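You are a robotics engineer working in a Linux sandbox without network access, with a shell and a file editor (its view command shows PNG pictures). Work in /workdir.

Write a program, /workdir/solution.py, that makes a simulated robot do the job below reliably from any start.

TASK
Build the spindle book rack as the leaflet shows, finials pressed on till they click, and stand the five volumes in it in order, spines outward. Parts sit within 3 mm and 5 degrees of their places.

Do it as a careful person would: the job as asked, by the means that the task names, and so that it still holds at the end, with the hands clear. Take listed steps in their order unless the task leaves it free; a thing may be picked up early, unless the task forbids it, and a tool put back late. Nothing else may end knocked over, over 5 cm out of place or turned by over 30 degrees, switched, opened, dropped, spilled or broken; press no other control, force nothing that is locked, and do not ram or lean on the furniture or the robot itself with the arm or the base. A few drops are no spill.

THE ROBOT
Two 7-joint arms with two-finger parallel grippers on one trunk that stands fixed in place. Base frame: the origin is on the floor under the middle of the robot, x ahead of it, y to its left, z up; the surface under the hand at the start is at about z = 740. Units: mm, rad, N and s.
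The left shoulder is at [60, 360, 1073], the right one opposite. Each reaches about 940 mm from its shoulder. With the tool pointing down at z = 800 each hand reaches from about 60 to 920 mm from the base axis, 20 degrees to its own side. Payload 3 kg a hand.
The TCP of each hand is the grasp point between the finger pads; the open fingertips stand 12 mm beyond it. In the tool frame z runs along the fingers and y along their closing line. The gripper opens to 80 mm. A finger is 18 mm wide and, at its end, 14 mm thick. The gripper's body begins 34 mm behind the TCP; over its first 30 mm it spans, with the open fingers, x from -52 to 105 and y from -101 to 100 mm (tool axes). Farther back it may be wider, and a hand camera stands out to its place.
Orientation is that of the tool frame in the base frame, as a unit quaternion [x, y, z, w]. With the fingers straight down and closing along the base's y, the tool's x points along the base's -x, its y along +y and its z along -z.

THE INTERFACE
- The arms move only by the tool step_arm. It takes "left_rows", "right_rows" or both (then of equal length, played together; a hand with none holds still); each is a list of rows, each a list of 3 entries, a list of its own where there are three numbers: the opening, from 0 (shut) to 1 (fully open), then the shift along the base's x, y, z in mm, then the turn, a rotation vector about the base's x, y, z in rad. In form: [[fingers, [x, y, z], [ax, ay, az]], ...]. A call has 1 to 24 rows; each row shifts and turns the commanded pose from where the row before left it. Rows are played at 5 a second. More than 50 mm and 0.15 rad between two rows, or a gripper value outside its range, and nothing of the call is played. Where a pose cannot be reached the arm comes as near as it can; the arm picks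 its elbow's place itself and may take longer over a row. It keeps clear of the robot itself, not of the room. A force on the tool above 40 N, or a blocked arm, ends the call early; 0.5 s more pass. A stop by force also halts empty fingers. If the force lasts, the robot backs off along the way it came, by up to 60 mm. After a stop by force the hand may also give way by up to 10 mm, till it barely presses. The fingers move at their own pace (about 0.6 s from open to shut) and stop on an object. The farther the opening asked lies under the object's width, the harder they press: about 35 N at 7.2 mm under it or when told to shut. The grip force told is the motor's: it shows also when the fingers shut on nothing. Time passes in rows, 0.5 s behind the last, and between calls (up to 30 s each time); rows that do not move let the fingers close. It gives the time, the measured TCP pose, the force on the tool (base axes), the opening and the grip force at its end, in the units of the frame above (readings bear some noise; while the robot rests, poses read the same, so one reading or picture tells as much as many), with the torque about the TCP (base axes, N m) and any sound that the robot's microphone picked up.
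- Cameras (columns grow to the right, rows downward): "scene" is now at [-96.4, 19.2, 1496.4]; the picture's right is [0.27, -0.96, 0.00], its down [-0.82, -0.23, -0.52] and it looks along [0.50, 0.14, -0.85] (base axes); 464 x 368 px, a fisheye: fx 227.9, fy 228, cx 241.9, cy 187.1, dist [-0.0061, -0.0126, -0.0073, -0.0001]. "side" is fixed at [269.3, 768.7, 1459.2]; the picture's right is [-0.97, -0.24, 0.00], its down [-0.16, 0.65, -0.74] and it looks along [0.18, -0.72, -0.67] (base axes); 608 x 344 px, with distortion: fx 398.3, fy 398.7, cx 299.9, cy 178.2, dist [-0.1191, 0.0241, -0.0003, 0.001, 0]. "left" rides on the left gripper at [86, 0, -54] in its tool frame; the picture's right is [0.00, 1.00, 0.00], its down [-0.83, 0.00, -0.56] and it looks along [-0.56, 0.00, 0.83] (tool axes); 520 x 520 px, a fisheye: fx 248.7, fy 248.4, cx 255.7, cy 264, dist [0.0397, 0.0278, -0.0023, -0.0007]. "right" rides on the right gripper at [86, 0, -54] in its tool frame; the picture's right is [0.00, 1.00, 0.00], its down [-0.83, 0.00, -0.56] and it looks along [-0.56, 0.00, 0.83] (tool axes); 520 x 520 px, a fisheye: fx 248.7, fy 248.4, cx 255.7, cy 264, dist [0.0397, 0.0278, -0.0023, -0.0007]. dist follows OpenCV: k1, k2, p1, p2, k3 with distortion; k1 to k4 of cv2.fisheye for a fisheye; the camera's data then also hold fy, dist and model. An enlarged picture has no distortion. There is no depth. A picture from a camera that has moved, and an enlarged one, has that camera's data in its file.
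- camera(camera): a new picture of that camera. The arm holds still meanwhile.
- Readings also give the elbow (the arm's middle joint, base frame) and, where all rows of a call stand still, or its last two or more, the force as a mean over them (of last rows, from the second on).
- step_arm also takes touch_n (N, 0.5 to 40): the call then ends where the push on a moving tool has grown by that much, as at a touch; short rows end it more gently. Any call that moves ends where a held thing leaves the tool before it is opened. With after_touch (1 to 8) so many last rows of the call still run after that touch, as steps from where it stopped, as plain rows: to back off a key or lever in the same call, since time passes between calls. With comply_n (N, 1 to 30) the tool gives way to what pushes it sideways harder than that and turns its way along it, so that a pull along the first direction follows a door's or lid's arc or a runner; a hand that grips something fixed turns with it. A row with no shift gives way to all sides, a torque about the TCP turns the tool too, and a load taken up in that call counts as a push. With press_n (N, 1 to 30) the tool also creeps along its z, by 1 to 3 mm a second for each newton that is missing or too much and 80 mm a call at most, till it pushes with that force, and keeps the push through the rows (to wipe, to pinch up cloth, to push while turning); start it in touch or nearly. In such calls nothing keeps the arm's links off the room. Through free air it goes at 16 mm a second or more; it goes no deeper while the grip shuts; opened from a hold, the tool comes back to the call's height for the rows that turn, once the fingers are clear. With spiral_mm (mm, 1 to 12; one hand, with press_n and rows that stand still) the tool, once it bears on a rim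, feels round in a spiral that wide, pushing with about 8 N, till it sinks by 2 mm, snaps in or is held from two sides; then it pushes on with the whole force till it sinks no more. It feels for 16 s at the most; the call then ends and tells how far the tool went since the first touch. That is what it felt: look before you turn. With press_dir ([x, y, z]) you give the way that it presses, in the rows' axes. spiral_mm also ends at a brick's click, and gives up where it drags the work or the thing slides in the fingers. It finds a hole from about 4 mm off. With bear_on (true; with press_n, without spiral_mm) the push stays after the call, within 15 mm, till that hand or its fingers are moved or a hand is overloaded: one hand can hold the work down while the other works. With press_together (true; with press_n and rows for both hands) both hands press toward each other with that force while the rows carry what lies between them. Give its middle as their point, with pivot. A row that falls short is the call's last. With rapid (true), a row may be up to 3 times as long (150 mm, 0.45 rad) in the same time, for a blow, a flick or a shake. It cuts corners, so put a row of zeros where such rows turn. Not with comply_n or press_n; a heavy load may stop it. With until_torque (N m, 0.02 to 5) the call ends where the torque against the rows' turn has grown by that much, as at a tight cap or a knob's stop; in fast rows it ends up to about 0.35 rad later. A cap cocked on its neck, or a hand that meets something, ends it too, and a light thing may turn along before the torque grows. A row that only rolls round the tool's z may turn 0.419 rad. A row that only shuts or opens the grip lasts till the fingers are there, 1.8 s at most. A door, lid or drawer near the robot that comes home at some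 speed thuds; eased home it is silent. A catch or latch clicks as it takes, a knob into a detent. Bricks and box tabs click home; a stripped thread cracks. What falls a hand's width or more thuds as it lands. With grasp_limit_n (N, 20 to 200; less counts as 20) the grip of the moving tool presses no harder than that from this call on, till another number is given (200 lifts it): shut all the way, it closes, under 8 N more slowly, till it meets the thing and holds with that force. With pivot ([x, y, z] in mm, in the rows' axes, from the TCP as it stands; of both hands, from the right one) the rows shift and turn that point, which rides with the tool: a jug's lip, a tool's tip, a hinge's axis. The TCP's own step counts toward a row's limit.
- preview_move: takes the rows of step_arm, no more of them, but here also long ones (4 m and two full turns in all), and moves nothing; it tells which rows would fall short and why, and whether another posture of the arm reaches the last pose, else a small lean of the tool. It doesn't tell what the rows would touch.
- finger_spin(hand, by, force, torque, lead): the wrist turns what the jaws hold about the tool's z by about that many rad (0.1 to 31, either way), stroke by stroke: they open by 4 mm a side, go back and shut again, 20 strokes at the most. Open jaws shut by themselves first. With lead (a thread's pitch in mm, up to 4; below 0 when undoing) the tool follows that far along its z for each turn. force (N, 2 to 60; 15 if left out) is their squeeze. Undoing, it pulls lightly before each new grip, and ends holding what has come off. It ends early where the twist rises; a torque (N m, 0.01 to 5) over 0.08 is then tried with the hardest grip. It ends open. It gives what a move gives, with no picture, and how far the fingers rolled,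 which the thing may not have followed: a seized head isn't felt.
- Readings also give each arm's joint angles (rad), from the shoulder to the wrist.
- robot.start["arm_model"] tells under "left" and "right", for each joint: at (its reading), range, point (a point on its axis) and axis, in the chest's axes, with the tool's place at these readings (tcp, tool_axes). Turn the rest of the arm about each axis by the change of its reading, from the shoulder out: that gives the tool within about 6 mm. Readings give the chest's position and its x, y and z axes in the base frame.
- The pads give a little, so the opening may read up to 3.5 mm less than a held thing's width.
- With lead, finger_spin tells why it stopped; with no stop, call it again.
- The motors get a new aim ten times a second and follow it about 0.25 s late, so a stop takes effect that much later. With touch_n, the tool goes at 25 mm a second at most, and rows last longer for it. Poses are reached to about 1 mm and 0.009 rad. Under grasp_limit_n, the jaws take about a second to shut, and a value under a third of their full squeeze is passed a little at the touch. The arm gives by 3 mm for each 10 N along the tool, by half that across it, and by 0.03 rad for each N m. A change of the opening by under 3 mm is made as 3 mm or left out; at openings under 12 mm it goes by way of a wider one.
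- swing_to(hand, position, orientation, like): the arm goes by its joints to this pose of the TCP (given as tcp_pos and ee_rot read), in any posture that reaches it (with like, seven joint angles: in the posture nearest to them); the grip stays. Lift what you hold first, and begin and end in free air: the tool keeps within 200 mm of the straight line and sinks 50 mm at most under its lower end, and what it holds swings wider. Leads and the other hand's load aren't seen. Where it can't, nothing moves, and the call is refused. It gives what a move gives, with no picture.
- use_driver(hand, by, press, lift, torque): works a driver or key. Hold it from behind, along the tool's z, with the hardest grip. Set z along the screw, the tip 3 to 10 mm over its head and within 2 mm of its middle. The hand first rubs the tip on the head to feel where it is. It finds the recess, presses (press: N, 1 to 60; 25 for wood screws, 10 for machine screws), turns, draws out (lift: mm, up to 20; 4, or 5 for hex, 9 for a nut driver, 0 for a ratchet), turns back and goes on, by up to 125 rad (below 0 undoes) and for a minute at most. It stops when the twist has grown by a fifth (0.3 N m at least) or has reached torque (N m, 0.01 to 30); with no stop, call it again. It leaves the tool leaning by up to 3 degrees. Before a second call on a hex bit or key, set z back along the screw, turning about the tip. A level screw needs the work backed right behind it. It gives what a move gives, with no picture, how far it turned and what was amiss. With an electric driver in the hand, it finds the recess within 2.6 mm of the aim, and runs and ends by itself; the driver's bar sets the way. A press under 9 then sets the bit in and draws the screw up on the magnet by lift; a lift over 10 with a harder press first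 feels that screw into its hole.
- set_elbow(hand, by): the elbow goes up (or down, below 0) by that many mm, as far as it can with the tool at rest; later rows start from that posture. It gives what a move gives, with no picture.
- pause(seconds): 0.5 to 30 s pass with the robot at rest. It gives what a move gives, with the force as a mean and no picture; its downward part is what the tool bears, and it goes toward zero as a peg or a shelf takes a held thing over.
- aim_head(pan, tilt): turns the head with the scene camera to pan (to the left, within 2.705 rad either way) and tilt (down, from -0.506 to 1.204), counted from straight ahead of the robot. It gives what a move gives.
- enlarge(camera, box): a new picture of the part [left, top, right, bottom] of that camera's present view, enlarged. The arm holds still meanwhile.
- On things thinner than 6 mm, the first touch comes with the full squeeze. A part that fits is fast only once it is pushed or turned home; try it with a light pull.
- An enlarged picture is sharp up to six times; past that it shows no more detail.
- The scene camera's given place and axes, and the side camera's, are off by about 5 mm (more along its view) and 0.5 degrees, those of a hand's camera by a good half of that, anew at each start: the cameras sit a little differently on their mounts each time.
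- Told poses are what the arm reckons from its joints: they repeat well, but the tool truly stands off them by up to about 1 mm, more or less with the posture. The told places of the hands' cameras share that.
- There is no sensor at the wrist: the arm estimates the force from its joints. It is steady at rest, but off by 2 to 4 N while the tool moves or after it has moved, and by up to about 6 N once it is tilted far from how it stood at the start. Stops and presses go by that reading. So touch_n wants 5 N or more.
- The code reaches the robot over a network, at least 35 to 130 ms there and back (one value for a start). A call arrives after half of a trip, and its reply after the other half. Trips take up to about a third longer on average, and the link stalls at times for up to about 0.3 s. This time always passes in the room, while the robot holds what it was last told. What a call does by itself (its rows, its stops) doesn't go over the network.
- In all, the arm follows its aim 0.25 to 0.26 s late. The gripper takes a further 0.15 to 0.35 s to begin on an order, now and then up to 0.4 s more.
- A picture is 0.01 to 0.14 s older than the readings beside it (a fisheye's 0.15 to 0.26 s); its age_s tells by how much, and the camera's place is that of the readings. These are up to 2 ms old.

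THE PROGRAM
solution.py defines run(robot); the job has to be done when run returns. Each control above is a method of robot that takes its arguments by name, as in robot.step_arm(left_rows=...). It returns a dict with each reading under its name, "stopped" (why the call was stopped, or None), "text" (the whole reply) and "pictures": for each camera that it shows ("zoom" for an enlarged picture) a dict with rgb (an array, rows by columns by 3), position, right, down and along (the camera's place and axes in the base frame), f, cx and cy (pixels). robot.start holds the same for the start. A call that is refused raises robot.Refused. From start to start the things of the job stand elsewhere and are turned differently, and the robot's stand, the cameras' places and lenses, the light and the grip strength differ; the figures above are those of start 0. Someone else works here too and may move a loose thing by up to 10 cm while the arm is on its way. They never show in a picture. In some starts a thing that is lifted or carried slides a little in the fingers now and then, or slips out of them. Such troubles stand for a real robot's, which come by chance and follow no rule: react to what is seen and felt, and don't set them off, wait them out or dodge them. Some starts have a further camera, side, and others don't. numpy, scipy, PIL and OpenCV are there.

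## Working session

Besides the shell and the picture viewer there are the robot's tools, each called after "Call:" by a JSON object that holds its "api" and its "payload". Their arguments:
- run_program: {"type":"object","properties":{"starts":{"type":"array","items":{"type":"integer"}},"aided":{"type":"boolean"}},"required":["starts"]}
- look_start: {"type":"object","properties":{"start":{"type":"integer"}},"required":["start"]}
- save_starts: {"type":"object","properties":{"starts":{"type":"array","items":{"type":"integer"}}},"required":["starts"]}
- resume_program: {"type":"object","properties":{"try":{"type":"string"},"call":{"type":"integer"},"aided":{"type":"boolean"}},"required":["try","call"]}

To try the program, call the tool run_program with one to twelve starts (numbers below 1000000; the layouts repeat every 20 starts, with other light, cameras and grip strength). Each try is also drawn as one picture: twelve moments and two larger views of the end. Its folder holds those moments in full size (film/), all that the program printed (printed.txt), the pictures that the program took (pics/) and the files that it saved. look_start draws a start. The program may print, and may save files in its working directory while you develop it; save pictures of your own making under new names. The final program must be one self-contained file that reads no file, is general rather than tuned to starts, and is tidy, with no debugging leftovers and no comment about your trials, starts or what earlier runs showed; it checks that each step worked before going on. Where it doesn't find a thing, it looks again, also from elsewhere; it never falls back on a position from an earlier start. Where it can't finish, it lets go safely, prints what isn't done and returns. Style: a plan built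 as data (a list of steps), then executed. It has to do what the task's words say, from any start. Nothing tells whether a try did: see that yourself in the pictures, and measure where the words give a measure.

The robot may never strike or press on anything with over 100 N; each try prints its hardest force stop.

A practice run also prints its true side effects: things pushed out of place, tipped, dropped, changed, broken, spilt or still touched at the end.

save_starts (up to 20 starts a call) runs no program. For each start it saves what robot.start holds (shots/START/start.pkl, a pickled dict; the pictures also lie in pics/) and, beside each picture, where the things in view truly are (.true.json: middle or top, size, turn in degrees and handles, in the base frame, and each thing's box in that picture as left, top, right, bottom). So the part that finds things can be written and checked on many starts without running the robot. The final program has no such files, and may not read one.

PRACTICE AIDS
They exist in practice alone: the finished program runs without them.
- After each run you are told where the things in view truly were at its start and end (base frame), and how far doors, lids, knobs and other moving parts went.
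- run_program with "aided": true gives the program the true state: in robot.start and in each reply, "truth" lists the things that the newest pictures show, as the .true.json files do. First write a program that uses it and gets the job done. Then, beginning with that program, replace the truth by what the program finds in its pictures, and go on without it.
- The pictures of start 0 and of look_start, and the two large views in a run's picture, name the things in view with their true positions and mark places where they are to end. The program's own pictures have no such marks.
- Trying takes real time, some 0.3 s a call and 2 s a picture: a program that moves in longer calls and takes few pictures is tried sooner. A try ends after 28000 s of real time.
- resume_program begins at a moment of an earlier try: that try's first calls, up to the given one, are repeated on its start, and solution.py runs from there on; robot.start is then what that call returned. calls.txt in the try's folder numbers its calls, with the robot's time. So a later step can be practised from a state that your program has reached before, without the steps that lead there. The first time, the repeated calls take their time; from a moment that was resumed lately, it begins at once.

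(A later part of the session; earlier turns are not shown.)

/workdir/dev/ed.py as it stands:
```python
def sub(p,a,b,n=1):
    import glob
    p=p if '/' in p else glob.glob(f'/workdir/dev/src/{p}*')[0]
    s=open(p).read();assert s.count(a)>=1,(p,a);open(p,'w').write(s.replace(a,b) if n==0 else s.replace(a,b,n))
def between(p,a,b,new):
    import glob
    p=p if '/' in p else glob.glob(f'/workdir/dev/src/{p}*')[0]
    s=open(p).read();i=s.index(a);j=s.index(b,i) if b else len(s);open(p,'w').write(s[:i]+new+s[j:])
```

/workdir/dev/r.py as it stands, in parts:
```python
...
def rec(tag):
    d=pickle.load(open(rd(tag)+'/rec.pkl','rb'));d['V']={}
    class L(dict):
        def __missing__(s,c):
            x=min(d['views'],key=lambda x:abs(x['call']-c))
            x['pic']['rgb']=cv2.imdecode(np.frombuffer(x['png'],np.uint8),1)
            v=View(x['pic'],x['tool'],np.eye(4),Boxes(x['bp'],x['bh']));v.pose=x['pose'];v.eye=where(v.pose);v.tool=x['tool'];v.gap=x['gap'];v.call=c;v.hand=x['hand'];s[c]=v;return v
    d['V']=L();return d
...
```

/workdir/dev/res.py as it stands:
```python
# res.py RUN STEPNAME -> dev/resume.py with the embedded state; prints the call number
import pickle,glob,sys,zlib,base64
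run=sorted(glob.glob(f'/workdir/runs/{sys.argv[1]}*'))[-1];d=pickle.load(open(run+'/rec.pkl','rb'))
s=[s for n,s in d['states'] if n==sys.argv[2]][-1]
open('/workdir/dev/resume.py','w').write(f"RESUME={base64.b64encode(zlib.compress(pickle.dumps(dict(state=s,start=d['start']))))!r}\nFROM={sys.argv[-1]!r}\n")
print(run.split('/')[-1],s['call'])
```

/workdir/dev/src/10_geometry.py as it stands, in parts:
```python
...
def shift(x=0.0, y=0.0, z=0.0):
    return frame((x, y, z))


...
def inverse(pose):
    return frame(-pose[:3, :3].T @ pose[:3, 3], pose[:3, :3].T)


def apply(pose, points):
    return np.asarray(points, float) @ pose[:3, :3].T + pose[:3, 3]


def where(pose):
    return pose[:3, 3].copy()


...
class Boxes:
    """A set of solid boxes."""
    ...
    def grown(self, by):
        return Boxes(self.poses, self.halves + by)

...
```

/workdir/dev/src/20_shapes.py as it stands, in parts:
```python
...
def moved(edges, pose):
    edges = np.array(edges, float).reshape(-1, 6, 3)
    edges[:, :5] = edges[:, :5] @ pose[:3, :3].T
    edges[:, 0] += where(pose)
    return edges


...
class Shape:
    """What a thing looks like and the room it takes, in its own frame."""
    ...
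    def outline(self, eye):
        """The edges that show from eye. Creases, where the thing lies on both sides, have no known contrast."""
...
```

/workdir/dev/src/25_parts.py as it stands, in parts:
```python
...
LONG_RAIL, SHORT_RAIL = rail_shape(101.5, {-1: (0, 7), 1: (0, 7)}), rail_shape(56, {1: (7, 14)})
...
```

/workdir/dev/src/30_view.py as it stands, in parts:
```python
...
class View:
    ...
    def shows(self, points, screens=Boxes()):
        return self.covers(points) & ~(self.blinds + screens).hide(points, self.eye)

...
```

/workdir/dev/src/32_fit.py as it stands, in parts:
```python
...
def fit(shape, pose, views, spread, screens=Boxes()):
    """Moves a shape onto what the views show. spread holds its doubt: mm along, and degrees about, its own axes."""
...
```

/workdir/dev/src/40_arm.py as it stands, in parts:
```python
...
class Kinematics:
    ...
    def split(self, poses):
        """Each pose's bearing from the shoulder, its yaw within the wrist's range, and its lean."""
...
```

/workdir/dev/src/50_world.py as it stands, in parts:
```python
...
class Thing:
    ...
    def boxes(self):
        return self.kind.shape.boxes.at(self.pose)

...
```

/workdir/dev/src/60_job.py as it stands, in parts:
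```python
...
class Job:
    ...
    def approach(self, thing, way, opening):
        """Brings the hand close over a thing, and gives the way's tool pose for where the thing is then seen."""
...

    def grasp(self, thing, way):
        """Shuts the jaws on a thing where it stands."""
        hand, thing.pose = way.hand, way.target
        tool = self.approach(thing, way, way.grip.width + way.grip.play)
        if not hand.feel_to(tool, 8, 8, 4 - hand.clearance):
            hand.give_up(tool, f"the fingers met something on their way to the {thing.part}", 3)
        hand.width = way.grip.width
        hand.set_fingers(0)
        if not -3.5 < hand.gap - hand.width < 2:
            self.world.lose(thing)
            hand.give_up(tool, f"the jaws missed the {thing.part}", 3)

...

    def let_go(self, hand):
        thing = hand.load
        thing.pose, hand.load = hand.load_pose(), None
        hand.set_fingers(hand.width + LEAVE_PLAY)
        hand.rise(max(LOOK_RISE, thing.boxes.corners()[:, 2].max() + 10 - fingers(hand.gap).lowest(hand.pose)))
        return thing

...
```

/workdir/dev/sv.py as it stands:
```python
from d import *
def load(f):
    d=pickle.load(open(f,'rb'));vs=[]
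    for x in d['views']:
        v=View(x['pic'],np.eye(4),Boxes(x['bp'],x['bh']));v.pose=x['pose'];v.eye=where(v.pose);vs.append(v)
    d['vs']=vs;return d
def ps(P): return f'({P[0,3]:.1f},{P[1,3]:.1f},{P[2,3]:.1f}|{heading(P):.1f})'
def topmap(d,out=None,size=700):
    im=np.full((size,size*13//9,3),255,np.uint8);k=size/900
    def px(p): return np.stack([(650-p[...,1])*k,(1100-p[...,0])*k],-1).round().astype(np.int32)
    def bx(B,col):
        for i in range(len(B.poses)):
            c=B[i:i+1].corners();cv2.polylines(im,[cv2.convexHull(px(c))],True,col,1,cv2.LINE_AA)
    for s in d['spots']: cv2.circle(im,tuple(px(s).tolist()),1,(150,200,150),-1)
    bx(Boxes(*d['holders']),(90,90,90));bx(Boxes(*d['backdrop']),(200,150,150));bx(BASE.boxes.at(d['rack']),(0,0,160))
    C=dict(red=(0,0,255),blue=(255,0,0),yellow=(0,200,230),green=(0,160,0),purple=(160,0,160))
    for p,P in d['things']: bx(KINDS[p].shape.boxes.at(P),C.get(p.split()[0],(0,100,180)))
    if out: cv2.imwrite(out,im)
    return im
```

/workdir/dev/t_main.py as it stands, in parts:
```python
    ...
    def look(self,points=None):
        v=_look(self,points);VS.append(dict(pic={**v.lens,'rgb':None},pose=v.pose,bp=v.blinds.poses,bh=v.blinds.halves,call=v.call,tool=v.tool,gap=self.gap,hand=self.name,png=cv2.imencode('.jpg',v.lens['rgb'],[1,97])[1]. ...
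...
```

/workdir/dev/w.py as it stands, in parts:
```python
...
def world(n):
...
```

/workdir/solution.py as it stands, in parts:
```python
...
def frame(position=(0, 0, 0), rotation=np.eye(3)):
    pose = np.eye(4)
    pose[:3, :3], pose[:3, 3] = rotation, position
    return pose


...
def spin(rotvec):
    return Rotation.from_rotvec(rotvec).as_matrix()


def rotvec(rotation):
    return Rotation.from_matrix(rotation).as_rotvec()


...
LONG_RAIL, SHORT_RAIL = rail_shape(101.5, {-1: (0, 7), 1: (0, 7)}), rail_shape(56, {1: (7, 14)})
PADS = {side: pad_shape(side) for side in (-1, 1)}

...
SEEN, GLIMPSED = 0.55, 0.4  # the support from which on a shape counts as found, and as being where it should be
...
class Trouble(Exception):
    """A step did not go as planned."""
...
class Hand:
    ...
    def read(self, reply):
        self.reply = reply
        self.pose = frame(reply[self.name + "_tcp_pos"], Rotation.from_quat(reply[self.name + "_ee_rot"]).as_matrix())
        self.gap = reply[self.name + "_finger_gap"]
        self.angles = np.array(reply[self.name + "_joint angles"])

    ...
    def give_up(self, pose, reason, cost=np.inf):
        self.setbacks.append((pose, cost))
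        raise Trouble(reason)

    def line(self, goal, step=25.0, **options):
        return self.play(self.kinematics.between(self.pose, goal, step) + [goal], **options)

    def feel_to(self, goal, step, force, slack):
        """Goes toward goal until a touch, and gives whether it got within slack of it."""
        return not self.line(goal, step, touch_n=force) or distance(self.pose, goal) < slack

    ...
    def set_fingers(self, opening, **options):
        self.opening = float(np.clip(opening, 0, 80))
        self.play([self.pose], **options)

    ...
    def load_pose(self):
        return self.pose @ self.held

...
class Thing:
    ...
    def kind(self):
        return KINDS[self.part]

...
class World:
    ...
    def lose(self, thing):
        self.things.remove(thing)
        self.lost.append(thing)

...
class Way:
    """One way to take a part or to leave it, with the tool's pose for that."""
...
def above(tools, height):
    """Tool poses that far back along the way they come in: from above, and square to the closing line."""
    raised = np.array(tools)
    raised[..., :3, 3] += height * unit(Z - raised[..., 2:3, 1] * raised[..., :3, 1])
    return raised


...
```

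```bash
cd /workdir && cat dev/src/20_shapes.py && cat dev/dbg.py dev/t_main.py dev/t_go.py && grep -n "rail" runs/085_start444/log.txt | head -60
```

```text
# ---------------------------------------------------------------- shapes
# An edge is six vectors: a point, the way along it, the way out, the normals of the two faces that meet there,
# and how the colour inside is expected to differ from that outside (brightness, redness, yellowness).

DARK, BRIGHT, EITHER = (-1, 0, 0), (1, 0, 0), (0, 0, 0)
MAHOGANY, BEECH, BRASS, SLATE = (0.1, 2, 0), (0.3, 1.5, 2), (0, 0.2, 0.6), (-0.5, -1, -1.5)


def edge(point, along, out, first, second, contrast):
    return np.array([point, along, out, first, second, contrast], float)


def moved(edges, pose):
    edges = np.array(edges, float).reshape(-1, 6, 3)
    edges[:, :5] = edges[:, :5] @ pose[:3, :3].T
    edges[:, 0] += where(pose)
    return edges


def oblong(half_x, half_y, x=0.0, y=0.0):
    return np.array([(1, 1), (-1, 1), (-1, -1), (1, -1)]) * (half_x, half_y) + (x, y)


def circle(radius, x=0.0, y=0.0, sides=16):
    angles = np.arange(sides) * 2 * np.pi / sides
    return np.c_[np.cos(angles), np.sin(angles)] * radius / np.cos(np.pi / sides) + (x, y)


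def stations(start, end, step):
    count = max(1, round(float(length(end - start)) / step))
    return start + np.outer(np.arange(count) + 0.5, end - start) / count


def sides(corners, z, step):
    """Points round a level, counter-clockwise outline, each with the way along and the way out."""
    corners = np.c_[corners, np.full(len(corners), z)]
    for start, end in zip(corners, np.roll(corners, -1, 0)):
        along = unit(end - start)
        for point in stations(start, end, step):
            yield point, along, np.cross(along, Z)


def patch(corners, z, contrast, step=7.0):
    """The edges of a patch on a face that looks up."""
    return [edge(point, along, out, Z, Z, contrast) for point, along, out in sides(corners, z, step)]


def prism(corners, low, high, contrast, step=7.0, fewest=3):
    edges = [edge(point, along, out + cap, cap, out, contrast)
             for z, cap in ((low, -Z), (high, Z)) for point, along, out in sides(corners, z, step)]
    outs = [out for _, _, out in sides(corners, 0, np.inf)]
    for corner, before, after in zip(corners, np.roll(outs, 1, 0), outs):
        edges += [edge(point, Z, before + after, before, after, contrast)
                  for point in stations(np.r_[corner, low], np.r_[corner, high], min(step, (high - low) / fewest))]
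    return edges


def rims(profile, contrast):
    """The sharp rings of a turned body; its profile is a list of (height, radius) from the foot up."""
    profile = np.array([(profile[0][0], 0), *profile, (profile[-1][0], 0)], float)
    slopes = unit(np.diff(profile, axis=0))
    edges = []
    for (z, radius), below, above in zip(profile[1:-1], slopes, slopes[1:]):
        if below @ above < 0.8 and below[0] * above[1] < below[1] * above[0] and radius > 2:
            for point, along, out in sides(circle(radius), z, np.inf):
                first, second = below[0] * out - below[1] * Z, above[0] * out - above[1] * Z
                edges.append(edge(point, along, first + second, first, second, contrast))
    return edges


def contour(profile, contrast, eye):
    """The outline of a turned body as it is seen from eye."""
    heights, radii = np.transpose(profile)
    z = np.arange(heights[0] + 0.3, heights[-1] - 0.1, 0.1)
    radius = np.interp(z, heights, radii)
    slope = np.gradient(radius, z)
    cosine = (radius + slope * (eye[2] - z)) / max(np.hypot(*eye[:2]), 1e-6)
    z, radius, slope, cosine = (values[np.abs(cosine) < 0.995, None] for values in (z, radius, slope, cosine))
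    toward = unit(eye * (1, 1, 0))
    edges = []
    for side in (-1, 1):
        radial = cosine * toward + side * np.sqrt(1 - cosine ** 2) * np.cross(Z, toward)
        points, outs = radius * radial + z * Z, radial - slope * Z
        walked = np.cumsum(length(np.cross(np.diff(points, axis=0, prepend=points[:1]), unit(eye))))
        some = np.unique(walked // min(2.5, np.ptp(heights) / 10), return_index=True)[1]
        points, outs = points[some], outs[some]
        edges.append(np.stack([points, unit(np.cross(outs, eye - points)), outs, eye - points, points - eye,
                               np.tile(contrast, (len(some), 1))], 1))
    return np.concatenate(edges)


class Shape:
    """What a thing looks like and the room it takes, in its own frame."""

    def __init__(self, boxes, edges=(), turned=(), cores=None):
        self.boxes = boxes
        self.cores = boxes.grown(-2.5) if cores is None else cores
        self.edges = moved(edges, np.eye(4))
        self.turned = list(turned)

    @classmethod
    def lathed(cls, boxes, *pieces):
        """Each piece is a profile and its contrast."""
        heights, radii = np.concatenate([profile for profile, _ in pieces]).T
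        levels = np.linspace(heights[0], heights[-1], 6)
        spans = [(-r, r, -r, r, z0, z1) for z0, z1 in zip(levels, levels[1:])
                 for r in [0.65 * np.interp(np.linspace(z0, z1), heights, radii).min()]]
        return cls(boxes, [e for piece in pieces for e in rims(*piece)], [(np.eye(4), *piece) for piece in pieces],
                   Boxes.spanning(*spans).grown(-0.2))

    def at(self, pose):
        return Shape(self.boxes.at(pose), moved(self.edges, pose),
                     [(pose @ axis, *piece) for axis, *piece in self.turned], self.cores.at(pose))

    def __add__(self, other):
        return Shape(self.boxes + other.boxes, np.concatenate([self.edges, other.edges]),
                     self.turned + other.turned, self.cores + other.cores)

    @staticmethod
    def joined(shapes):
        """Several shapes as one, without the edges where they touch."""
        whole = Shape(Boxes())
        for shape in shapes:
            others = sum((other.boxes for other in shapes if other is not shape), Boxes())
            free = others.distances(shape.edges[:, 0]).min(1, initial=9) > 1.2
            whole += Shape(shape.boxes, shape.edges[free], shape.turned, shape.cores)
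        return whole

    def outline(self, eye):
        """The edges that show from eye. Creases, where the thing lies on both sides, have no known contrast."""
        edges = np.concatenate([self.edges] + [moved(contour(*piece, apply(inverse(axis), eye)), axis)
                                               for axis, *piece in self.turned])
        facing = np.einsum("nfi,ni->nf", unit(edges[:, 3:5]), unit(eye - edges[:, 0])) > 0.03
        crease = facing.all(1) & (edges[:, 3] != edges[:, 4]).any(1)
        edges[crease, 5] = EITHER
        edges = edges[facing.any(1) & ~(crease & ((edges[:, 3] * edges[:, 4]).sum(1) > 0.8))]
        return edges[~self.cores.hide(edges[:, 0], eye)]



# ---- dev instrumentation
import pickle,time,traceback,sys
np.set_printoptions(precision=1,suppress=True,linewidth=170)
LOG=open('log.txt','w')
def log(*a): print(*a,file=LOG,flush=True)
def ps(P): return f'({P[0,3]:.1f},{P[1,3]:.1f},{P[2,3]:.1f}|{heading(P):.1f})'
def d6(A,B):
    E=inverse(A)@B;return f'd{where(E).round(1).tolist()} r{np.degrees(rotvec(E[:3,:3])).round(1).tolist()}'
NC=[0];TRUTH=[None]
class Spy:
    def __init__(s,r): s.r=r;s.start=r.start;s.Refused=r.Refused
    def __getattr__(s,k):
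        f=getattr(s.r,k)
        def g(**kw):
            NC[0]+=1;r=f(**kw)
            if r.get('truth'):TRUTH[0]=r['truth']
            for p in (r.get('pictures') or {}).values(): p['call']=NC[0]
            opts={a:b for a,b in kw.items() if not a.endswith('rows') and a not in('box','camera')}
            if r.get('stopped') or 'heard' in r['text'] or 'press_n' in kw: log(f'   #{NC[0]}',k,opts,'STOP',r.get('stopped'),'SOUND',r.get('heard'),r['text'][r['text'].find('heard'):][:40] if 'heard' in r['text'] else '')
            return r
        return g

# ---- dev main
import base64,zlib
def dump_state(job):
    W=job.world
    return dict(call=NC[0],rack=W.rack,leaflet=W.leaflet,things=[(t.part,t.pose,SEATS.index(t.seat) if t.seat else None) for t in W.things],spots=W.spots,
      holders=[(b.poses,b.halves) for b in (W.holders.boxes,W.holders.cores)],hedges=W.holders.edges,backdrop=(W.backdrop.poses,W.backdrop.halves),
      hands=[dict(mount=h.mount,width=h.width,opening=h.opening,held=h.held,load=W.things.index(h.load) if h.load else None) for h in job.hands],
      extra={k:v for k,v in W.__dict__.items() if k not in('rack','leaflet','things','spots','holders','backdrop','lost')})
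def slim(st):
    st={k:v for k,v in st.items() if k not in('text','truth')};st['pictures']={k:{**p,'rgb':np.zeros_like(p['rgb'])} for k,p in st['pictures'].items()};return st
def restore(job,s):
    W=job.world;W.rack=s['rack'];W.leaflet=s['leaflet'];W.spots=s['spots'];W.backdrop=Boxes(*s['backdrop']);W.__dict__.update(s['extra'])
    W.holders=Shape(Boxes(*s['holders'][0]),s['hedges'],cores=Boxes(*s['holders'][1]))
    W.things=[Thing(p,P,None if k is None else SEATS[k]) for p,P,k in s['things']]
    for h,d in zip(job.hands,s['hands']):
        h.width=d.get('width',0);h.mount,h.opening,h.held=d['mount'],d['opening'],d['held'];h.load=None if d['load'] is None else W.things[d['load']]
    NC[0]=s['call']
def short(a):
    if isinstance(a,(Hand,Seat)):return a.name
    if isinstance(a,Thing):return a.part+ps(a.pose)
    if isinstance(a,Way):
        if a.hand is None:return 'NOWAY'
        _,yaw,lean=a.hand.kinematics.split(a.tool);return f'Way[{a.hand.name} c{a.cost:.1f} {where(a.tool).round().tolist()} yaw{yaw:.0f} lean{np.degrees(lean).round().tolist()[:2]} rel{a.release}]'
    if isinstance(a,np.ndarray) and a.shape==(4,4):return ps(a)
    if isinstance(a,Match):return f'M{ps(a.pose)} s{a.support:.2f}'
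    if isinstance(a,(float,np.floating)):return f'{a:.2f}'
    if isinstance(a,(int,str,bool,np.bool_)) or a is None:return str(a)
    if isinstance(a,tuple):return '('+','.join(map(short,a))+')'
    if isinstance(a,list) and a and isinstance(a[0],Match):return ' '.join(short(m)+f't{np.degrees(np.arccos(m.pose[2,2])):.0f}' for m in a[:3])
    return '.'
DEPTH=[0];VS=[];FITS=[];STATES=[]
def trace(owner,name,after=None):
    f=getattr(owner,name) if owner else globals()[name]
    def g(*a,**k):
        log(' '*DEPTH[0]+f'#{NC[0]} {name}',*[short(x) for x in a if short(x)!='.']);DEPTH[0]+=1;t=time.process_time()
        try: r=f(*a,**k)
        except Trouble as e: log(' '*DEPTH[0]+f'!! {e}');raise
        finally: DEPTH[0]-=1
        t=time.process_time()-t
        if r is not None or after: log(' '*DEPTH[0]+f' ->',short(r),after(r,*a) if after else '',f'({t:.0f}s)' if t>3 and not owner else '')
        return r
    setattr(owner,name,g) if owner else globals().__setitem__(name,g)
def instrument():
    _look=Hand.look
    def look(self,points=None):
        v=_look(self,points);VS.append(dict(pic={**v.lens,'rgb':None},pose=v.pose,bp=v.blinds.poses,bh=v.blinds.halves,call=v.call,tool=v.tool,gap=self.gap,hand=self.name,png=cv2.imencode('.jpg',v.lens['rgb'],[1,97])[1].tobytes()));return v
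    Hand.look=look
    _play=Hand.play
    def play(self,poses,**o):
        a0=self.angles
        try:r=_play(self,poses,**o)
        except Trouble as e:
            if 'reach' in str(e):
                t=self.reply['text'];log(f'   #{NC[0]} UNREACHED',self.name,ps(self.pose),'->',ps(poses[-1]),'q0',[round(float(x),2) for x in a0],'q',[round(float(x),2) for x in self.angles],'plan',[round(float(x),2) for x in self.posture()],t[t.find('out of reach')-60:][:260].replace('\n',' '))
            raise
        if poses and not r and (distance(self.pose,poses[-1])>4 or angle(self.pose,poses[-1])>2.5) and not o:
            log(f'   #{NC[0]} OFF',self.name,d6(poses[-1],self.pose),'q',[round(float(x),2) for x in self.angles],'plan',[round(float(x),2) for x in self.kinematics.solve(poses[-1])[0][0]],self.reply['text'][:150].replace('\n',' '))
        return r
    Hand.play=play
    _re=Hand.reaches;LAST=[None]
    def reaches(self,*legs):
        every=sum(map(len,legs))//(25-len(legs))+1;some=poses=[p for l in legs for p in l[::-every][::-1]];t=self.robot.preview_move(**self.rows(some))['text']
        if 'fall short' in t and LAST[0]!=NC[0]-1:log(f'   #{NC[0]} SHORT',self.name,ps(self.pose),'->',ps(poses[-1]),'q',[round(float(x),2) for x in self.angles],'plan',[round(float(x),2) for x in self.posture()],len(some),t[:330].replace('\n',' '))
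        if 'fall short' in t:LAST[0]=NC[0]
        return 'fall short' not in t
    Hand.reaches=reaches
    def wrapq(n):
        f=getattr(Hand,n)
        def g(self):
            a=self.angles;P=self.pose;f(self);log(f'   #{NC[0]} {n}',self.name,ps(P),'q',a.round(1).tolist()[:3],'->',self.angles.round(1).tolist()[:3],'plan',self.posture().round(1).tolist()[:3],f'{distance(P,self.pose):.1f}')
        setattr(Hand,n,g)
    wrapq('lift_elbow');wrapq('swing_back')
    _vi=View.__init__
    def vi(self,*a):_vi(self,*a);self.call=NC[0]
    View.__init__=vi
    _fit=fit;_best=best
    def fit2(shape,pose,views,spread,screens=Boxes()):
        m=_fit(shape,pose,views,spread,screens);m.rec=(shape,pose,views,screens)
        if sys._getframe(1).f_code.co_name not in('<genexpr>','<listcomp>','measure_load','refit','match_fallen','match_resting','find_leaning'): note(m,sys._getframe(1).f_code.co_name)
        return m
    def best2(ms):
        m=_best(ms)
        if hasattr(m,'rec'):note(m,sys._getframe(1).f_code.co_name)
        return m
    def note(m,who):
        shape,pose,views,screens=m.rec
        if len(views)<3 or who in('measure_pin','measure_rack','search'): log(' '*DEPTH[0]+f'{who[-7:]} @{views[-1].call} s{m.support:.2f}',d6(pose,m.pose))
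        v=views[-1];e=moved(shape.outline(apply(inverse(m.pose),v.eye)),m.pose);e=e[v.covers(e[:,0])&~(v.blinds+screens).hide(e[:,0],v.eye)]
        FITS.append((v.call,who,m.support,v.project(e[:,0]).astype(np.float32),e[:,5].any(1)))
    _mr=match_resting
    def match_resting2(shape,pose,views,screens):
        m=_mr(shape,pose,views,screens);m.rec=(shape,pose,views,screens);note(m,'resting');return m
    globals()['match_resting']=match_resting2
    _mf=match_fallen
    def match_fallen2(shape,pose,views,screens,*a):
        m=_mf(shape,pose,views,screens,*a);m.rec=(shape,pose,views,screens);return m
    globals()['match_fallen']=match_fallen2
    _rf=refit
    def refit2(shape,pose,views,spread,starts,screens=Boxes()):
        m=_rf(shape,pose,views,spread,starts,screens)
        if sys._getframe(1).f_code.co_name not in('measure_part','measure_finial'):m.rec=(shape,pose,views,screens);note(m,'inspect')
        return m
    globals()['refit']=refit2
    globals()['fit']=fit2;globals()['best']=best2
    def tdiff(name,shape,P):
        c=(shape.boxes.at(P).corners().max(0)+shape.boxes.at(P).corners().min(0))/2
        ts=[t for t in TRUTH[0] or [] if t['name']==name]
        if not ts:return ''
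        t=min(ts,key=lambda t:length(t['centre']-c))
        return f"T{(t['centre']-c).round(1).tolist()} y{wrap(t['yaw']-heading(P),90):.0f} t{t['tilt']}"
    def after(owner,name,g):
        f=getattr(owner,name)
        def h(*a,**k):
            r=f(*a,**k);x=g(*a)
            if x:LOG.seek(LOG.tell()-1);log('',x)
            return r
        setattr(owner,name,h)
    _cc=calibrate_camera
    def cc(hand,rack,bv,fv):
        m0=hand.mount;r=_cc(hand,rack,bv,fv);o=[]
        for v in bv:
            v.set_mount(hand.mount);f=_fit(BASE,r.pose,[v],(2,2,.6,0,0,.8));o.append(f"{(where(f.pose)-where(r.pose)).round(1).tolist()}s{f.support:.2f}")
        log('CAL',hand.name,f's{r.support:.2f}',d6(np.eye(4),hand.mount@inverse(m0)),*o,tdiff('rack base',BASE,r.pose));return r
    globals()['calibrate_camera']=cc
    _ml=Hand.measure_load
    def ml(h,v):
        old=h.held;_ml(h,v);shape=h.load.kind.shape
        m=_fit(shape,h.load_pose(),[v],(.01,)*6);m.rec=(shape,h.pose@old,[v],Boxes());note(m,'load')
    Hand.measure_load=ml
    after(Hand,'measure_load',lambda h,*a:tdiff(h.load.part,h.load.kind.shape,h.load_pose()))
    after(Job,'measure_rack',lambda j,*a:tdiff('rack base',BASE,j.world.rack))
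    after(Job,'inspect',lambda j,h,seat:tdiff(seat.part,KINDS[seat.part].shape,j.world.rack@seat.pose))
    for n in TRACED:
        if hasattr(Job,n):trace(Job,n,(lambda r,job,hand,*a:f'F{hand.reply[hand.name+"_contact_force"]} gap{hand.gap}') if n in('slot','insert','shelve','push_on') else (lambda r,job,th,way,*a:f'gap{way.hand.gap}') if n=='grasp' else None)
        elif n in globals():trace(None,n)
TRACED='slot press shelve set_down push_on survey draw_rack make_room install relocate grasp bring aim insert inspect watch_rack roomy_pose detour press_home recover search find_fallen look_round check slide push roll right dig_out tip stir'.split()
def begin(robot):
    instrument();spy=Spy(robot);R=globals().get('RESUME')
    if R:
        R=pickle.loads(zlib.decompress(base64.b64decode(R)));now=spy.start;spy.start=R['start']
    job=Job(spy)
    if R:
        restore(job,R['state'])
        for h in job.hands:h.read(now)
    return job
def mark(job,name):
    if job.world.rack is not None: STATES.append((name,dump_state(job)))
def finish(job):
    mark(job,'end')
    vs=VS
    pickle.dump(dict(views=vs,fits=FITS,states=STATES,start=slim(job.robot.start)),open('rec.pkl','wb'))
def verdict(job):
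    T=job.robot.camera(camera='scene').get('truth') or [];b=[t for t in T if t['name']=='rack base']
    if not b:return
    B=flat(*b[0]['centre'][:2],TABLE,heading(job.world.rack)+wrap(b[0]['yaw']-heading(job.world.rack),180));out=[]
    for s in SEATS:
        c=apply(B@s.pose,KINDS[s.part].shape.boxes.middle())+(B[:3,1]*-.4 if s in VOLUME_SEATS else 0);ts=[t for t in T if t['name']==s.part]
        if ts:
            t=min(ts,key=lambda t:length(t['centre']-c));e=length(t['centre']-c)
            log('FINAL',s.name,(B[:3,:3].T@(t['centre']-c)).round(1).tolist(),t['tilt'])
            if e>2.8 or t['tilt']>2:out.append(f"{s.name}:{(B[:3,:3].T@(t['centre']-c)).round(1).tolist()}t{t['tilt']}")
    import resource
    print('off:',*out[:4],len(out),'clicks',sum(h.clicks for h in job.hands),resource.getrusage(0).ru_maxrss//1024,'MB')

def run(robot):
    job=begin(robot);t=time.time()
    steps=[('survey',Job.survey),('room',Job.make_room)]+[(s.name,Job.build_up_to,s) for s in SEATS]+[('withdraw',Job.withdraw)]
    try:
        for name,*f in steps:
            if name==globals().get('UNTIL'):break
            if globals().get('FROM') and name!=FROM and not STATES: continue
            mark(job,name);job.attempt(*f)
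    except Exception: log(traceback.format_exc());print(name,traceback.format_exc().split('\n')[-2][-70:]);log('ABANDON');job.abandon()
    finish(job);verdict(job)
19: #146 detour long rail(407.9,45.4,740.0|94.8) back rail
21: #146 relocate long rail(407.9,45.4,740.0|94.8) Way[right c3.4 [408.0, 45.0, 754.0] yaw95 lean[0.0, 0.0] rel0.0] Way[right c1.2 [500.0, -520.0, 754.0] yaw-15 lean[0.0, 0.0] rel0.0]
22:  #146 grasp long rail(407.9,45.4,740.0|94.8) Way[right c3.4 [408.0, 45.0, 754.0] yaw95 lean[0.0, 0.0] rel0.0]
236:#496 install back rail
237: #496 grasp long rail(500.5,-519.5,741.2|-15.4) Way[right c4.7 [501.0, -519.0, 756.0] yaw-15 lean[0.0, 0.0] rel0.0]
240: #506 bring right back rail
249: #512 aim right back rail Way[right c3.5 [549.0, 12.0, 859.0] yaw95 lean[-0.0, 0.0] rel12]
265: #543 inspect right back rail
268: #545 press back rail
286:#596 install back rail
287: #596 press back rail
307:#651 install back rail
308: #651 press back rail
328:#706 install back rail
329: #706 press back rail
349:#761 install back rail
350: #761 press back rail
370:#816 install back rail
371: #816 press back rail
389:#867 install back rail
390: #867 press back rail
410:#922 install back rail
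411: #922 press back rail
430:#974 install back rail
431: #974 press back rail
450:#1026 install back rail
451: #1026 press back rail
470:#1078 install back rail
471: #1078 press back rail
492:#1134 install back rail
493: #1134 press back rail
513:#1189 install back rail
514: #1189 press back rail
534:#1244 install back rail
535: #1244 press back rail
555:#1299 install back rail
556: #1299 press back rail
577:#1346 install back rail
578: #1346 press back rail
627:FINAL back rail [-90.9, 64.4, -24.0] 50
628:FINAL left rail [-44.1, -160.9, -92.0] 0
629:FINAL right rail [-247.1, -160.9, -92.0] 0
```

```bash
cd /workdir && cat dev/src/30_view.py && cat dev/t1.py && ls runs | tail -40 | tr '\n' ' '
```

```text
# ---------------------------------------------------------------- pictures

def camera_pose(picture):
    axes = np.array([picture["right"], picture["down"], picture["along"]]).T
    return frame(picture["position"], Rotation.from_matrix(axes).as_matrix())


def pixels(lens, local):
    """Where points, given in the camera's own frame, show in a picture with this lens."""
    x, y, z = np.moveaxis(local, -1, 0)
    if lens.get("model") == "fisheye":
        radius = np.maximum(np.hypot(x, y), 1e-9)
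        theta = np.arctan2(radius, z)
        scale = theta * np.polyval([*lens["dist"][::-1], 1], theta ** 2) / radius
    else:
        scale = 1 / np.maximum(z, 1e-3)
    return np.stack([lens["cx"] + lens["f"] * x * scale, lens["cy"] + lens.get("fy", lens["f"]) * y * scale], -1)


class View:
    """A hand's picture as brightness, redness and yellowness (all logarithmic), with its camera."""

    def __init__(self, picture, tool, mount, blinds):
        self.lens, self.tool, self.blinds = picture, tool, blinds
        self.enlarged = picture.get("model") != "fisheye"
        self.set_mount(mount)
        r, g, b = np.moveaxis(np.log(cv2.GaussianBlur(picture["rgb"].astype(np.float32), (0, 0), 0.7) + 6), -1, 0)
        self.colours = np.dstack([(r + g + b) / 3, r - g, g - b])

    def set_mount(self, mount):
        self.pose = self.tool @ mount
        self.eye = where(self.pose)

    def project(self, points):
        return pixels(self.lens, apply(inverse(self.pose), points))

    def covers(self, points, border=3):
        local = apply(inverse(self.pose), points)
        height, width = self.colours.shape[:2]
        u, v = np.moveaxis(pixels(self.lens, local), -1, 0)
        inside = (u > border) & (u < width - 1 - border) & (v > border) & (v < height - 1 - border)
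        return inside & (local[..., 2] > 0.45 * length(local))

    def shows(self, points, screens=Boxes()):
        return self.covers(points) & ~(self.blinds + screens).hide(points, self.eye)

    def colour(self, points):
        """The colours at a list or a grid of points."""
        return self.sample(self.project(points))

    def sample(self, spots):
        grid = spots.reshape(len(spots), -1, 2).astype(np.float32)
        found = cv2.remap(self.colours, grid, None, cv2.INTER_LINEAR, borderMode=cv2.BORDER_REPLICATE)
        return found.reshape(*spots.shape[:-1], 3)


from r import *
import sys
def case(run,state,calls,lostpos,remove,reach=110,part='divider',seat=None):
    d=rec(run);W,H=mkworld(d,state);views=[d['V'][c] for c in calls]
    for p in remove:W.things.remove(min(W.loose(part),key=lambda t:length(where(t.pose)[:2]-p)))
    for t in W.loose():
        if W.lodged(t) and length(t.boxes.middle()[:2]-lostpos)<120:
            sh,sc=t.kind.shape,W.screens(t);s=fit(sh,t.pose,views,(1,1,1,.5,.5,.5),sc);a=best(fit(sh,t.pose@turn(Y,l),views,(2,2,1,2,5,2),sc) for l in(0,-12,12))
            print(' known',t.part,ps(t.pose),f'{s.support:.2f} {a.support:.2f} t{np.degrees(np.arccos(a.pose[2,2])):.0f}');find_leaning(W,views,t)
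    F=find_fallen(W,views,KINDS[part],around(shift(*lostpos),reach))
    for m in F[:4]:print(' found',ps(m.pose),f's{m.support:.2f} t{np.degrees(np.arccos(m.pose[2,2])):.0f}')
    W.add(part,F[0].pose);return W,H
def ways(W,H,seat,part='divider'):
    for c in (2,.5,-1):
        for h in H:h.clearance=c
        for t in W.loose(part):print(c,ps(t.pose),'direct',round(direct_way(W,H,t,seat).cost,1),'take',take_costs(W,H,t,[t.pose]).round(1),'lodged',W.lodged(t),'push',round(way_to_push(W,H,t).cost,1) if not W.lodged(t) or t.pose[2,2]<.5 else '-')
if __name__=='__main__':
    W,H=case('062_start346','divider 2',(261,265,269,273),(533.7,-54.7),[(541,-248)]);ways(W,H,SEATS[1])
    W,H=case('062_start343','divider 2',(278,283,287,291),(521,-156),[(521,-156)],150);ways(W,H,SEATS[1])
080_start409 081_start410 081_start411 081_start412 081_start413 081_start414 081_start415 081_start416 081_start417 081_start418 081_start419 081_start420 081_start421 082_start419 083_start419 084_start422 084_start423 084_start424 084_start425 084_start426 084_start427 084_start428 084_start429 084_start430 084_start431 084_start432 084_start433 085_start434 085_start435 085_start436 085_start437 085_start438 085_start439 085_start440 085_start441 085_start442 085_start443 085_start444 085_start445 086_start444 
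```

```bash
cd /workdir && cat dev/r.py | head -60; cat dev/py
```

```text
from sv import *
import os
def rd(tag):
    g=sorted(glob.glob(f'/workdir/runs/{tag}*'));return g[-1]
def rec(tag):
    d=pickle.load(open(rd(tag)+'/rec.pkl','rb'));d['V']={}
    class L(dict):
        def __missing__(s,c):
            x=min(d['views'],key=lambda x:abs(x['call']-c))
            x['pic']['rgb']=cv2.imdecode(np.frombuffer(x['png'],np.uint8),1)
            v=View(x['pic'],x['tool'],np.eye(4),Boxes(x['bp'],x['bh']));v.pose=x['pose'];v.eye=where(v.pose);v.tool=x['tool'];v.gap=x['gap'];v.call=c;v.hand=x['hand'];s[c]=v;return v
    d['V']=L();return d
def overlay(d,c,gain=1.4,dots=True):
    im=np.clip(d['V'][c].lens['rgb'][:,:,::-1]*float(gain),0,255).astype(np.uint8).copy();k=0
    for call,who,s,pts,known in d['fits']:
        if call==c:
            col=[(0,255,0),(255,0,255),(0,255,255)][k%3];k+=1
            if dots:
                for p,kn in zip(pts,known): cv2.circle(im,tuple((p*8).round().astype(int).tolist()),8,col if kn else(255,255,0),-1,cv2.LINE_AA,3)
            cv2.putText(im,f'{who} {s:.2f}',(4,16+16*k),0,.5,col)
    cv2.putText(im,f'#{c}',(4,16),0,.55,(255,255,255),2);return im
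def mkworld(d,name):
    s=[s for n,s in d['states'] if n==name][-1] if isinstance(name,str) else d['states'][name][1]
    class R:start=d['start']
    W=World();hands=[Hand(R,'right'),Hand(R,'left')]
    W.rack=s['rack'];W.leaflet=s['leaflet'];W.spots=s['spots'];W.backdrop=Boxes(*s['backdrop']);W.__dict__.update(s['extra'])
    W.holders=Shape(Boxes(*s['holders'][0]),s['hedges'],cores=Boxes(*s['holders'][1]))
    W.things=[Thing(p,P,None if k is None else SEATS[k]) for p,P,k in s['things']]
    for h,x in zip(hands,s['hands']): h.mount=x.get('mount',h.mount)
    return W,hands
def wmap(W,size=500): return topmap(dict(spots=W.spots,holders=(W.holders.boxes.poses,W.holders.boxes.halves),backdrop=(W.backdrop.poses,W.backdrop.halves),rack=W.rack,things=[(t.part,t.pose) for t in W.things]),size=size)
if __name__=='__main__':
    ims=[]
    for a in sys.argv[1:]:
        if '_' in a: d=rec(a)
        elif a.startswith('map'): ims.append(cv2.resize(wmap(mkworld(d,int(a[3:] or -1))[0],720),(520,360),interpolation=cv2.INTER_AREA))
        elif a.endswith('n'): ims.append(overlay(d,int(a[:-1]),dots=False))
        else: ims.append(overlay(d,int(a)))
    mont(ims,'/workdir/tmp/o.png',min(len(ims),3))
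#!/bin/bash
```

```bash
cd /workdir && cp -r dev/src tmp/src_bak12 && cat > tmp/ends_test.py <<'EOF'
from r import *
import glob,sys
def ends_of(rail):
    return Shape(rail.boxes, rail.edges[np.abs(rail.edges[:, 1, 0]) < 0.99], cores=rail.cores)
for run in sorted(glob.glob('/workdir/runs/084_*')):
    d=rec(run.split('/')[-1]);done=0
    for x in d['views']:
        if x['pic'].get('model')!='fisheye':continue
        for name,shape in (('L',LONG_RAIL),('S',SHORT_RAIL)):
            n=len(shape.boxes.halves)
            if len(x['bh'])>=n+3 and np.allclose(x['bh'][-n:],shape.boxes.grown(1).halves,atol=.01):
                v=d['V'][x['call']];P=x['bp'][-n]@inverse(shape.boxes.poses[0]);v.blinds=Boxes(x['bp'][:-n],x['bh'][:-n])
                E=ends_of(shape);out=[]
                for dx in (0,-40,-10,10,40):
                    Q=P@shift(dx)
                    e=moved(E.outline(apply(inverse(Q),v.eye)),Q);due=v.shows(e[e[:,5].any(1),0]).sum()
                    out.append(f"{due:3d}:{fit(E,Q,[v],(1.5,1,1,0,0,0)).support:.2f}")
                h=inverse(v.tool)@P
                print(run[-3:],x['call'],name,where(h).round(0).tolist(),*out)
EOF
dev/py tmp/ends_test.py
```

```text
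422 461 L [0.0, -0.0, 17.0]  21:0.61   8:0.02   9:0.22  24:0.15  23:0.12
422 507 S [-0.0, -0.0, 15.0]  36:0.82  27:0.12  36:0.31  36:0.46  36:0.16
422 558 S [0.0, 0.0, 14.0]  36:0.78  30:0.06  36:0.24  36:0.25  33:0.15
423 433 L [-0.0, -0.0, 14.0]  21:0.73   8:0.08  17:0.34  17:0.10  23:0.46
423 483 S [-15.0, -0.0, 21.0]  36:0.88  36:0.24  36:0.49  36:0.56  30:0.14
423 531 S [0.0, 0.0, 15.0]  36:0.80  30:0.05  36:0.31  36:0.52  21:0.27
424 163 L [0.0, -0.0, 15.0]  24:0.78   8:0.24  17:0.29  23:0.25  23:0.11
424 460 L [-0.0, -0.0, 14.0]  24:0.71   6:0.03  17:0.19  23:0.20  23:0.18
424 514 S [20.0, -0.0, 15.0]  37:0.85  37:0.21  37:0.27  31:0.25  15:0.21
424 567 S [-54.0, -0.0, 15.0]  33:0.84  26:0.26  15:0.28  36:0.55  38:0.05
424 593 S [0.0, 0.0, 15.0]  36:0.86  30:0.04  36:0.25  36:0.51  36:0.09
425 156 L [0.0, -0.0, 14.0]  18:0.81  10:0.26  17:0.32  17:0.13  23:0.16
425 433 L [4.0, -0.0, 16.0]  15:0.73   3:0.00   6:0.23  20:0.34  26:0.32
425 471 S [-20.0, -0.0, 15.0]  36:0.88  30:0.29  36:0.28  36:0.48  27:0.37
425 523 S [0.0, 0.0, 14.0]  36:0.85  30:0.06  36:0.26  36:0.50  21:0.19
426 162 L [-0.0, -0.0, 15.0]  21:0.69   6:0.09  13:0.30  20:0.04  26:0.06
426 470 L [-0.0, -0.0, 14.0]  21:0.58   6:0.00  11:0.34  20:0.14  26:0.27
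426 533 S [20.0, -0.0, 14.0]  31:0.81  37:0.15  37:0.21  31:0.27  15:0.12
426 592 S [38.0, -0.0, 15.0]  30:0.81  38:0.12  32:0.18  23:0.13  15:0.31
426 612 S [1.0, -0.0, 15.0]  38:0.73  36:0.31  38:0.31  38:0.30  27:0.11
427 160 L [0.0, -0.0, 15.0]  21:0.71   6:0.12  11:0.36  23:0.19  26:0.07
427 442 L [-0.0, 0.0, 14.0]  21:0.72   6:0.00  13:0.39  20:0.20  26:0.35
427 483 S [-15.0, -0.0, 20.0]  36:0.87  36:0.24  36:0.48  36:0.50  30:0.09
427 538 S [-0.0, -0.0, 14.0]  36:0.83  30:0.08  36:0.21  36:0.49  36:0.08
428 158 L [0.0, -0.0, 17.0]  17:0.67   6:0.26   6:0.21  21:0.05  26:0.06
428 645 L [5.0, 0.0, 19.0]   6:0.33   3:0.00   3:0.00  15:0.26  26:0.34
428 682 S [0.0, -0.0, 14.0]  37:0.81  27:0.32  37:0.38  37:0.31  30:0.20
428 735 S [-0.0, 0.0, 15.0]  36:0.80  25:0.04  36:0.24  36:0.42  36:0.16
429 412 L [1.0, -0.0, 15.0]  21:0.63   6:0.00   9:0.09  24:0.22  26:0.25
429 464 S [0.0, 0.0, 14.0]  37:0.81  36:0.18  37:0.56  37:0.30  27:0.15
429 517 S [54.0, 0.0, 15.0]  15:0.86  15:0.13  15:0.30  25:0.31  36:0.10
429 539 S [-0.0, 0.0, 15.0]  38:0.74  36:0.12  38:0.46  38:0.25  27:0.13
430 425 L [0.0, -0.0, 15.0]  18:0.59  10:0.01  15:0.23  17:0.09  23:0.13
430 480 S [-54.0, -0.0, 15.0]  33:0.91  36:0.02  36:0.59  17:0.25  21:0.30
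430 499 S [4.0, 0.0, 16.0]  36:0.90  25:0.25  36:0.47  36:0.42  36:0.15
430 557 S [54.0, -0.0, 14.0]  15:0.92  15:0.06  15:0.34  27:0.28  36:0.29
430 575 S [0.0, -0.0, 14.0]  36:0.78  30:0.03  36:0.31  36:0.47  36:0.10
431 164 L [0.0, -0.0, 15.0]  21:0.78  10:0.31  19:0.13  17:0.06  23:0.19
431 500 L [4.0, -0.0, 16.0]  15:0.73   3:0.00   6:0.30  20:0.47  26:0.23
431 555 S [-0.0, -0.0, 14.0]  36:0.83  30:0.10  36:0.27  36:0.27  36:0.29
431 608 S [-54.0, 0.0, 15.0]  21:0.42  23:0.24  15:0.51  21:0.19  38:0.02
431 629 S [0.0, 0.0, 15.0]  36:0.79  30:0.09  36:0.27  36:0.21  21:0.19
432 164 L [-0.0, -0.0, 15.0]  21:0.74   8:0.20  13:0.38  21:0.21  23:0.12
432 420 L [34.0, -0.0, 8.0]   3:0.00   6:0.01   3:0.00   3:0.00  17:0.30
432 471 S [-20.0, -0.0, 14.0]  36:0.90  36:0.27  36:0.25  36:0.50  15:0.12
432 523 S [-0.0, 0.0, 15.0]  36:0.90  30:0.03  36:0.25  36:0.37  36:0.11
433 157 S [-0.0, -0.0, 15.0]  36:0.88  30:0.10  36:0.24  36:0.47  36:0.17
433 178 S [-0.0, -0.0, 15.0]  36:0.88  30:0.05  36:0.20  36:0.47  36:0.13
433 465 L [1.0, -0.0, 15.0]  24:0.72   6:0.06  15:0.32  23:0.29  23:0.21
433 520 S [-20.0, -0.0, 15.0]  36:0.84  36:0.28  36:0.25  36:0.48  27:0.16
433 578 S [0.0, -0.0, 15.0]  36:0.81  30:0.17  36:0.22  36:0.44  36:0.13
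```

```bash
cd /workdir && dev/py - <<'EOF'
from ed import *
sub('25','''PADS = {side''','''RAIL_ENDS = {rail: Shape(rail.boxes, rail.edges[np.abs(rail.edges[:, 1, 0]) < 0.99], cores=rail.cores)
             for rail in (LONG_RAIL, SHORT_RAIL)}
PADS = {side''')
between('60','    def grasp(self, thing, way):','    def let_go(self, hand):','''    def moved_along(self, hand, thing):
        """Whether a rail has been moved along itself since it was seen. The jaws cannot feel that; its ends show it."""
        ends, pose, screens = RAIL_ENDS.get(thing.kind.shape), hand.load_pose(), self.world.screens(thing)
        if ends is None or pose[2, 2] < 0.99:
            return False
        view = hand.look()
        edges = moved(ends.outline(apply(inverse(pose), view.eye)), pose)
        return (view.shows(edges[edges[:, 5].any(1), 0], screens).sum() >= 12
                and fit(ends, pose, [view], (1.5, 1, 1, 0, 0, 0), screens).support < GLIMPSED)

    def grasp(self, thing, way):
        """Shuts the jaws on a thing where it stands."""
        hand, thing.pose = way.hand, way.target
        tool = self.approach(thing, way, way.grip.width + way.grip.play)
        if not hand.feel_to(tool, 8, 8, 4 - hand.clearance):
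            hand.give_up(tool, f"the fingers met something on their way to the {thing.part}", 3)
        hand.set_fingers(0)
        miss = inverse(hand.pose) @ thing.pose @ way.grip.pose
        miss = frame(where(miss) * (1, 0, 1), spin(rotvec(miss[:3, :3]) * Y))  # the jaws square the rest
        hand.width, hand.held = way.grip.width, miss @ inverse(way.grip.pose)
        if not -3.5 < hand.gap - hand.width < 2 or self.moved_along(hand, thing):
            self.world.lose(thing)
            hand.give_up(tool, f"the jaws missed the {thing.part}", 3)

    def take(self, thing, way):
        hand = way.hand
        self.grasp(thing, way)
        hand.load, hand.knocked, hand.source = thing, False, Way(0.0, hand, tool=hand.pose, target=thing.pose)
        if hand.line(above(hand.pose, 25), 8):
            raise Trouble(f"the {thing.part} did not come along")

''')
EOF
grep -n "def moved_along" -A 40 dev/src/60_job.py | tail -8; awk 'length>120{print FILENAME":"FNR}' dev/src/*.py; python3 dev/res.py 085_start444 'back rail'; dev/build.sh dev/dbg.py dev/t_main.py dev/resume.py dev/t_go.py; python3 -c "import ast;ast.parse(open('solution.py').read())"
```

```text
260-        thing.pose, hand.load = hand.load_pose(), None
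261-        hand.set_fingers(hand.width + LEAVE_PLAY)
262-        hand.rise(max(LOOK_RISE, thing.boxes.corners()[:, 2].max() + 10 - fingers(hand.gap).lowest(hand.pose)))
263-        return thing
264-
265-    def set_down(self, way):
266-        hand = way.hand
267-        self.travel(hand, shift(z=25) @ way.tool)
085_start444 496
2730 solution.py
```

Call:
{"api": "resume_program", "payload": {"try": "085_start444", "call": 496, "aided": true}}

```text
start 444: the program ran to its end; ended at 1972 s after 795 calls; force stops 0; side effects: none; picture: runs/087_start444/film.png
truly, at the start (base frame, mm): rack base middle [531.0, 10.0, 757.0], turned -86.0 degrees; spindle middle [597.0, -169.0, 796.0], turned -6.0 degrees; spindle middle [592.0, -219.0, 796.0], turned -6.0 degrees; spindle middle [587.0, -268.0, 796.0], turned -6.0 degrees; spindle middle [582.0, -318.0, 796.0], turned -6.0 degrees; long rail middle [408.0, 46.0, 747.0], turned -85.0 degrees; short rail middle [321.0, 140.0, 747.0], turned 169.0 degrees; short rail middle [302.0, -346.0, 747.0], turned -7.0 degrees; divider middle [459.0, -204.0, 784.0], turned -90.0 degrees; divider middle [459.0, -252.0, 784.0], turned -90.0 degrees; divider middle [459.0, -300.0, 784.0], turned -90.0 degrees; divider middle [459.0, -348.0, 784.0], turned -90.0 degrees; red volume middle [557.0, 336.0, 817.0], turned -89.0 degrees; blue volume middle [424.0, 234.0, 817.0], turned -89.0 degrees; yellow volume middle [559.0, 270.0, 817.0], turned -89.0 degrees; green volume middle [561.0, 204.0, 817.0], turned -89.0 degrees
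truly, at the end (base frame, mm): rack base middle [494.0, 9.0, 757.0], turned -85.0 degrees; spindle middle [542.0, 115.0, 808.0], turned 36.0 degrees; spindle middle [559.0, -88.0, 808.0], turned 20.0 degrees; spindle middle [430.0, 106.0, 808.0], turned 34.0 degrees; spindle middle [447.0, -97.0, 808.0], turned 34.0 degrees; long rail middle [551.0, 13.0, 839.0], turned -85.0 degrees; short rail middle [487.0, 111.0, 839.0], turned -85.0 degrees; short rail middle [503.0, -93.0, 839.0], turned -85.0 degrees; divider middle [482.0, 67.0, 796.0], turned -85.0 degrees; divider middle [485.0, 28.0, 796.0], turned -85.0 degrees; divider middle [488.0, -12.0, 796.0], turned -85.0 degrees; divider middle [491.0, -51.0, 796.0], turned -85.0 degrees; red volume middle [480.0, 86.0, 845.0], turned -85.0 degrees; blue volume middle [483.0, 48.0, 845.0], turned -85.0 degrees; yellow volume middle [486.0, 7.0, 845.0], turned -85.0 degrees; green volume middle [490.0, -30.0, 845.0], turned -85.0 degrees
off: 0 clicks 4 261 MB
```

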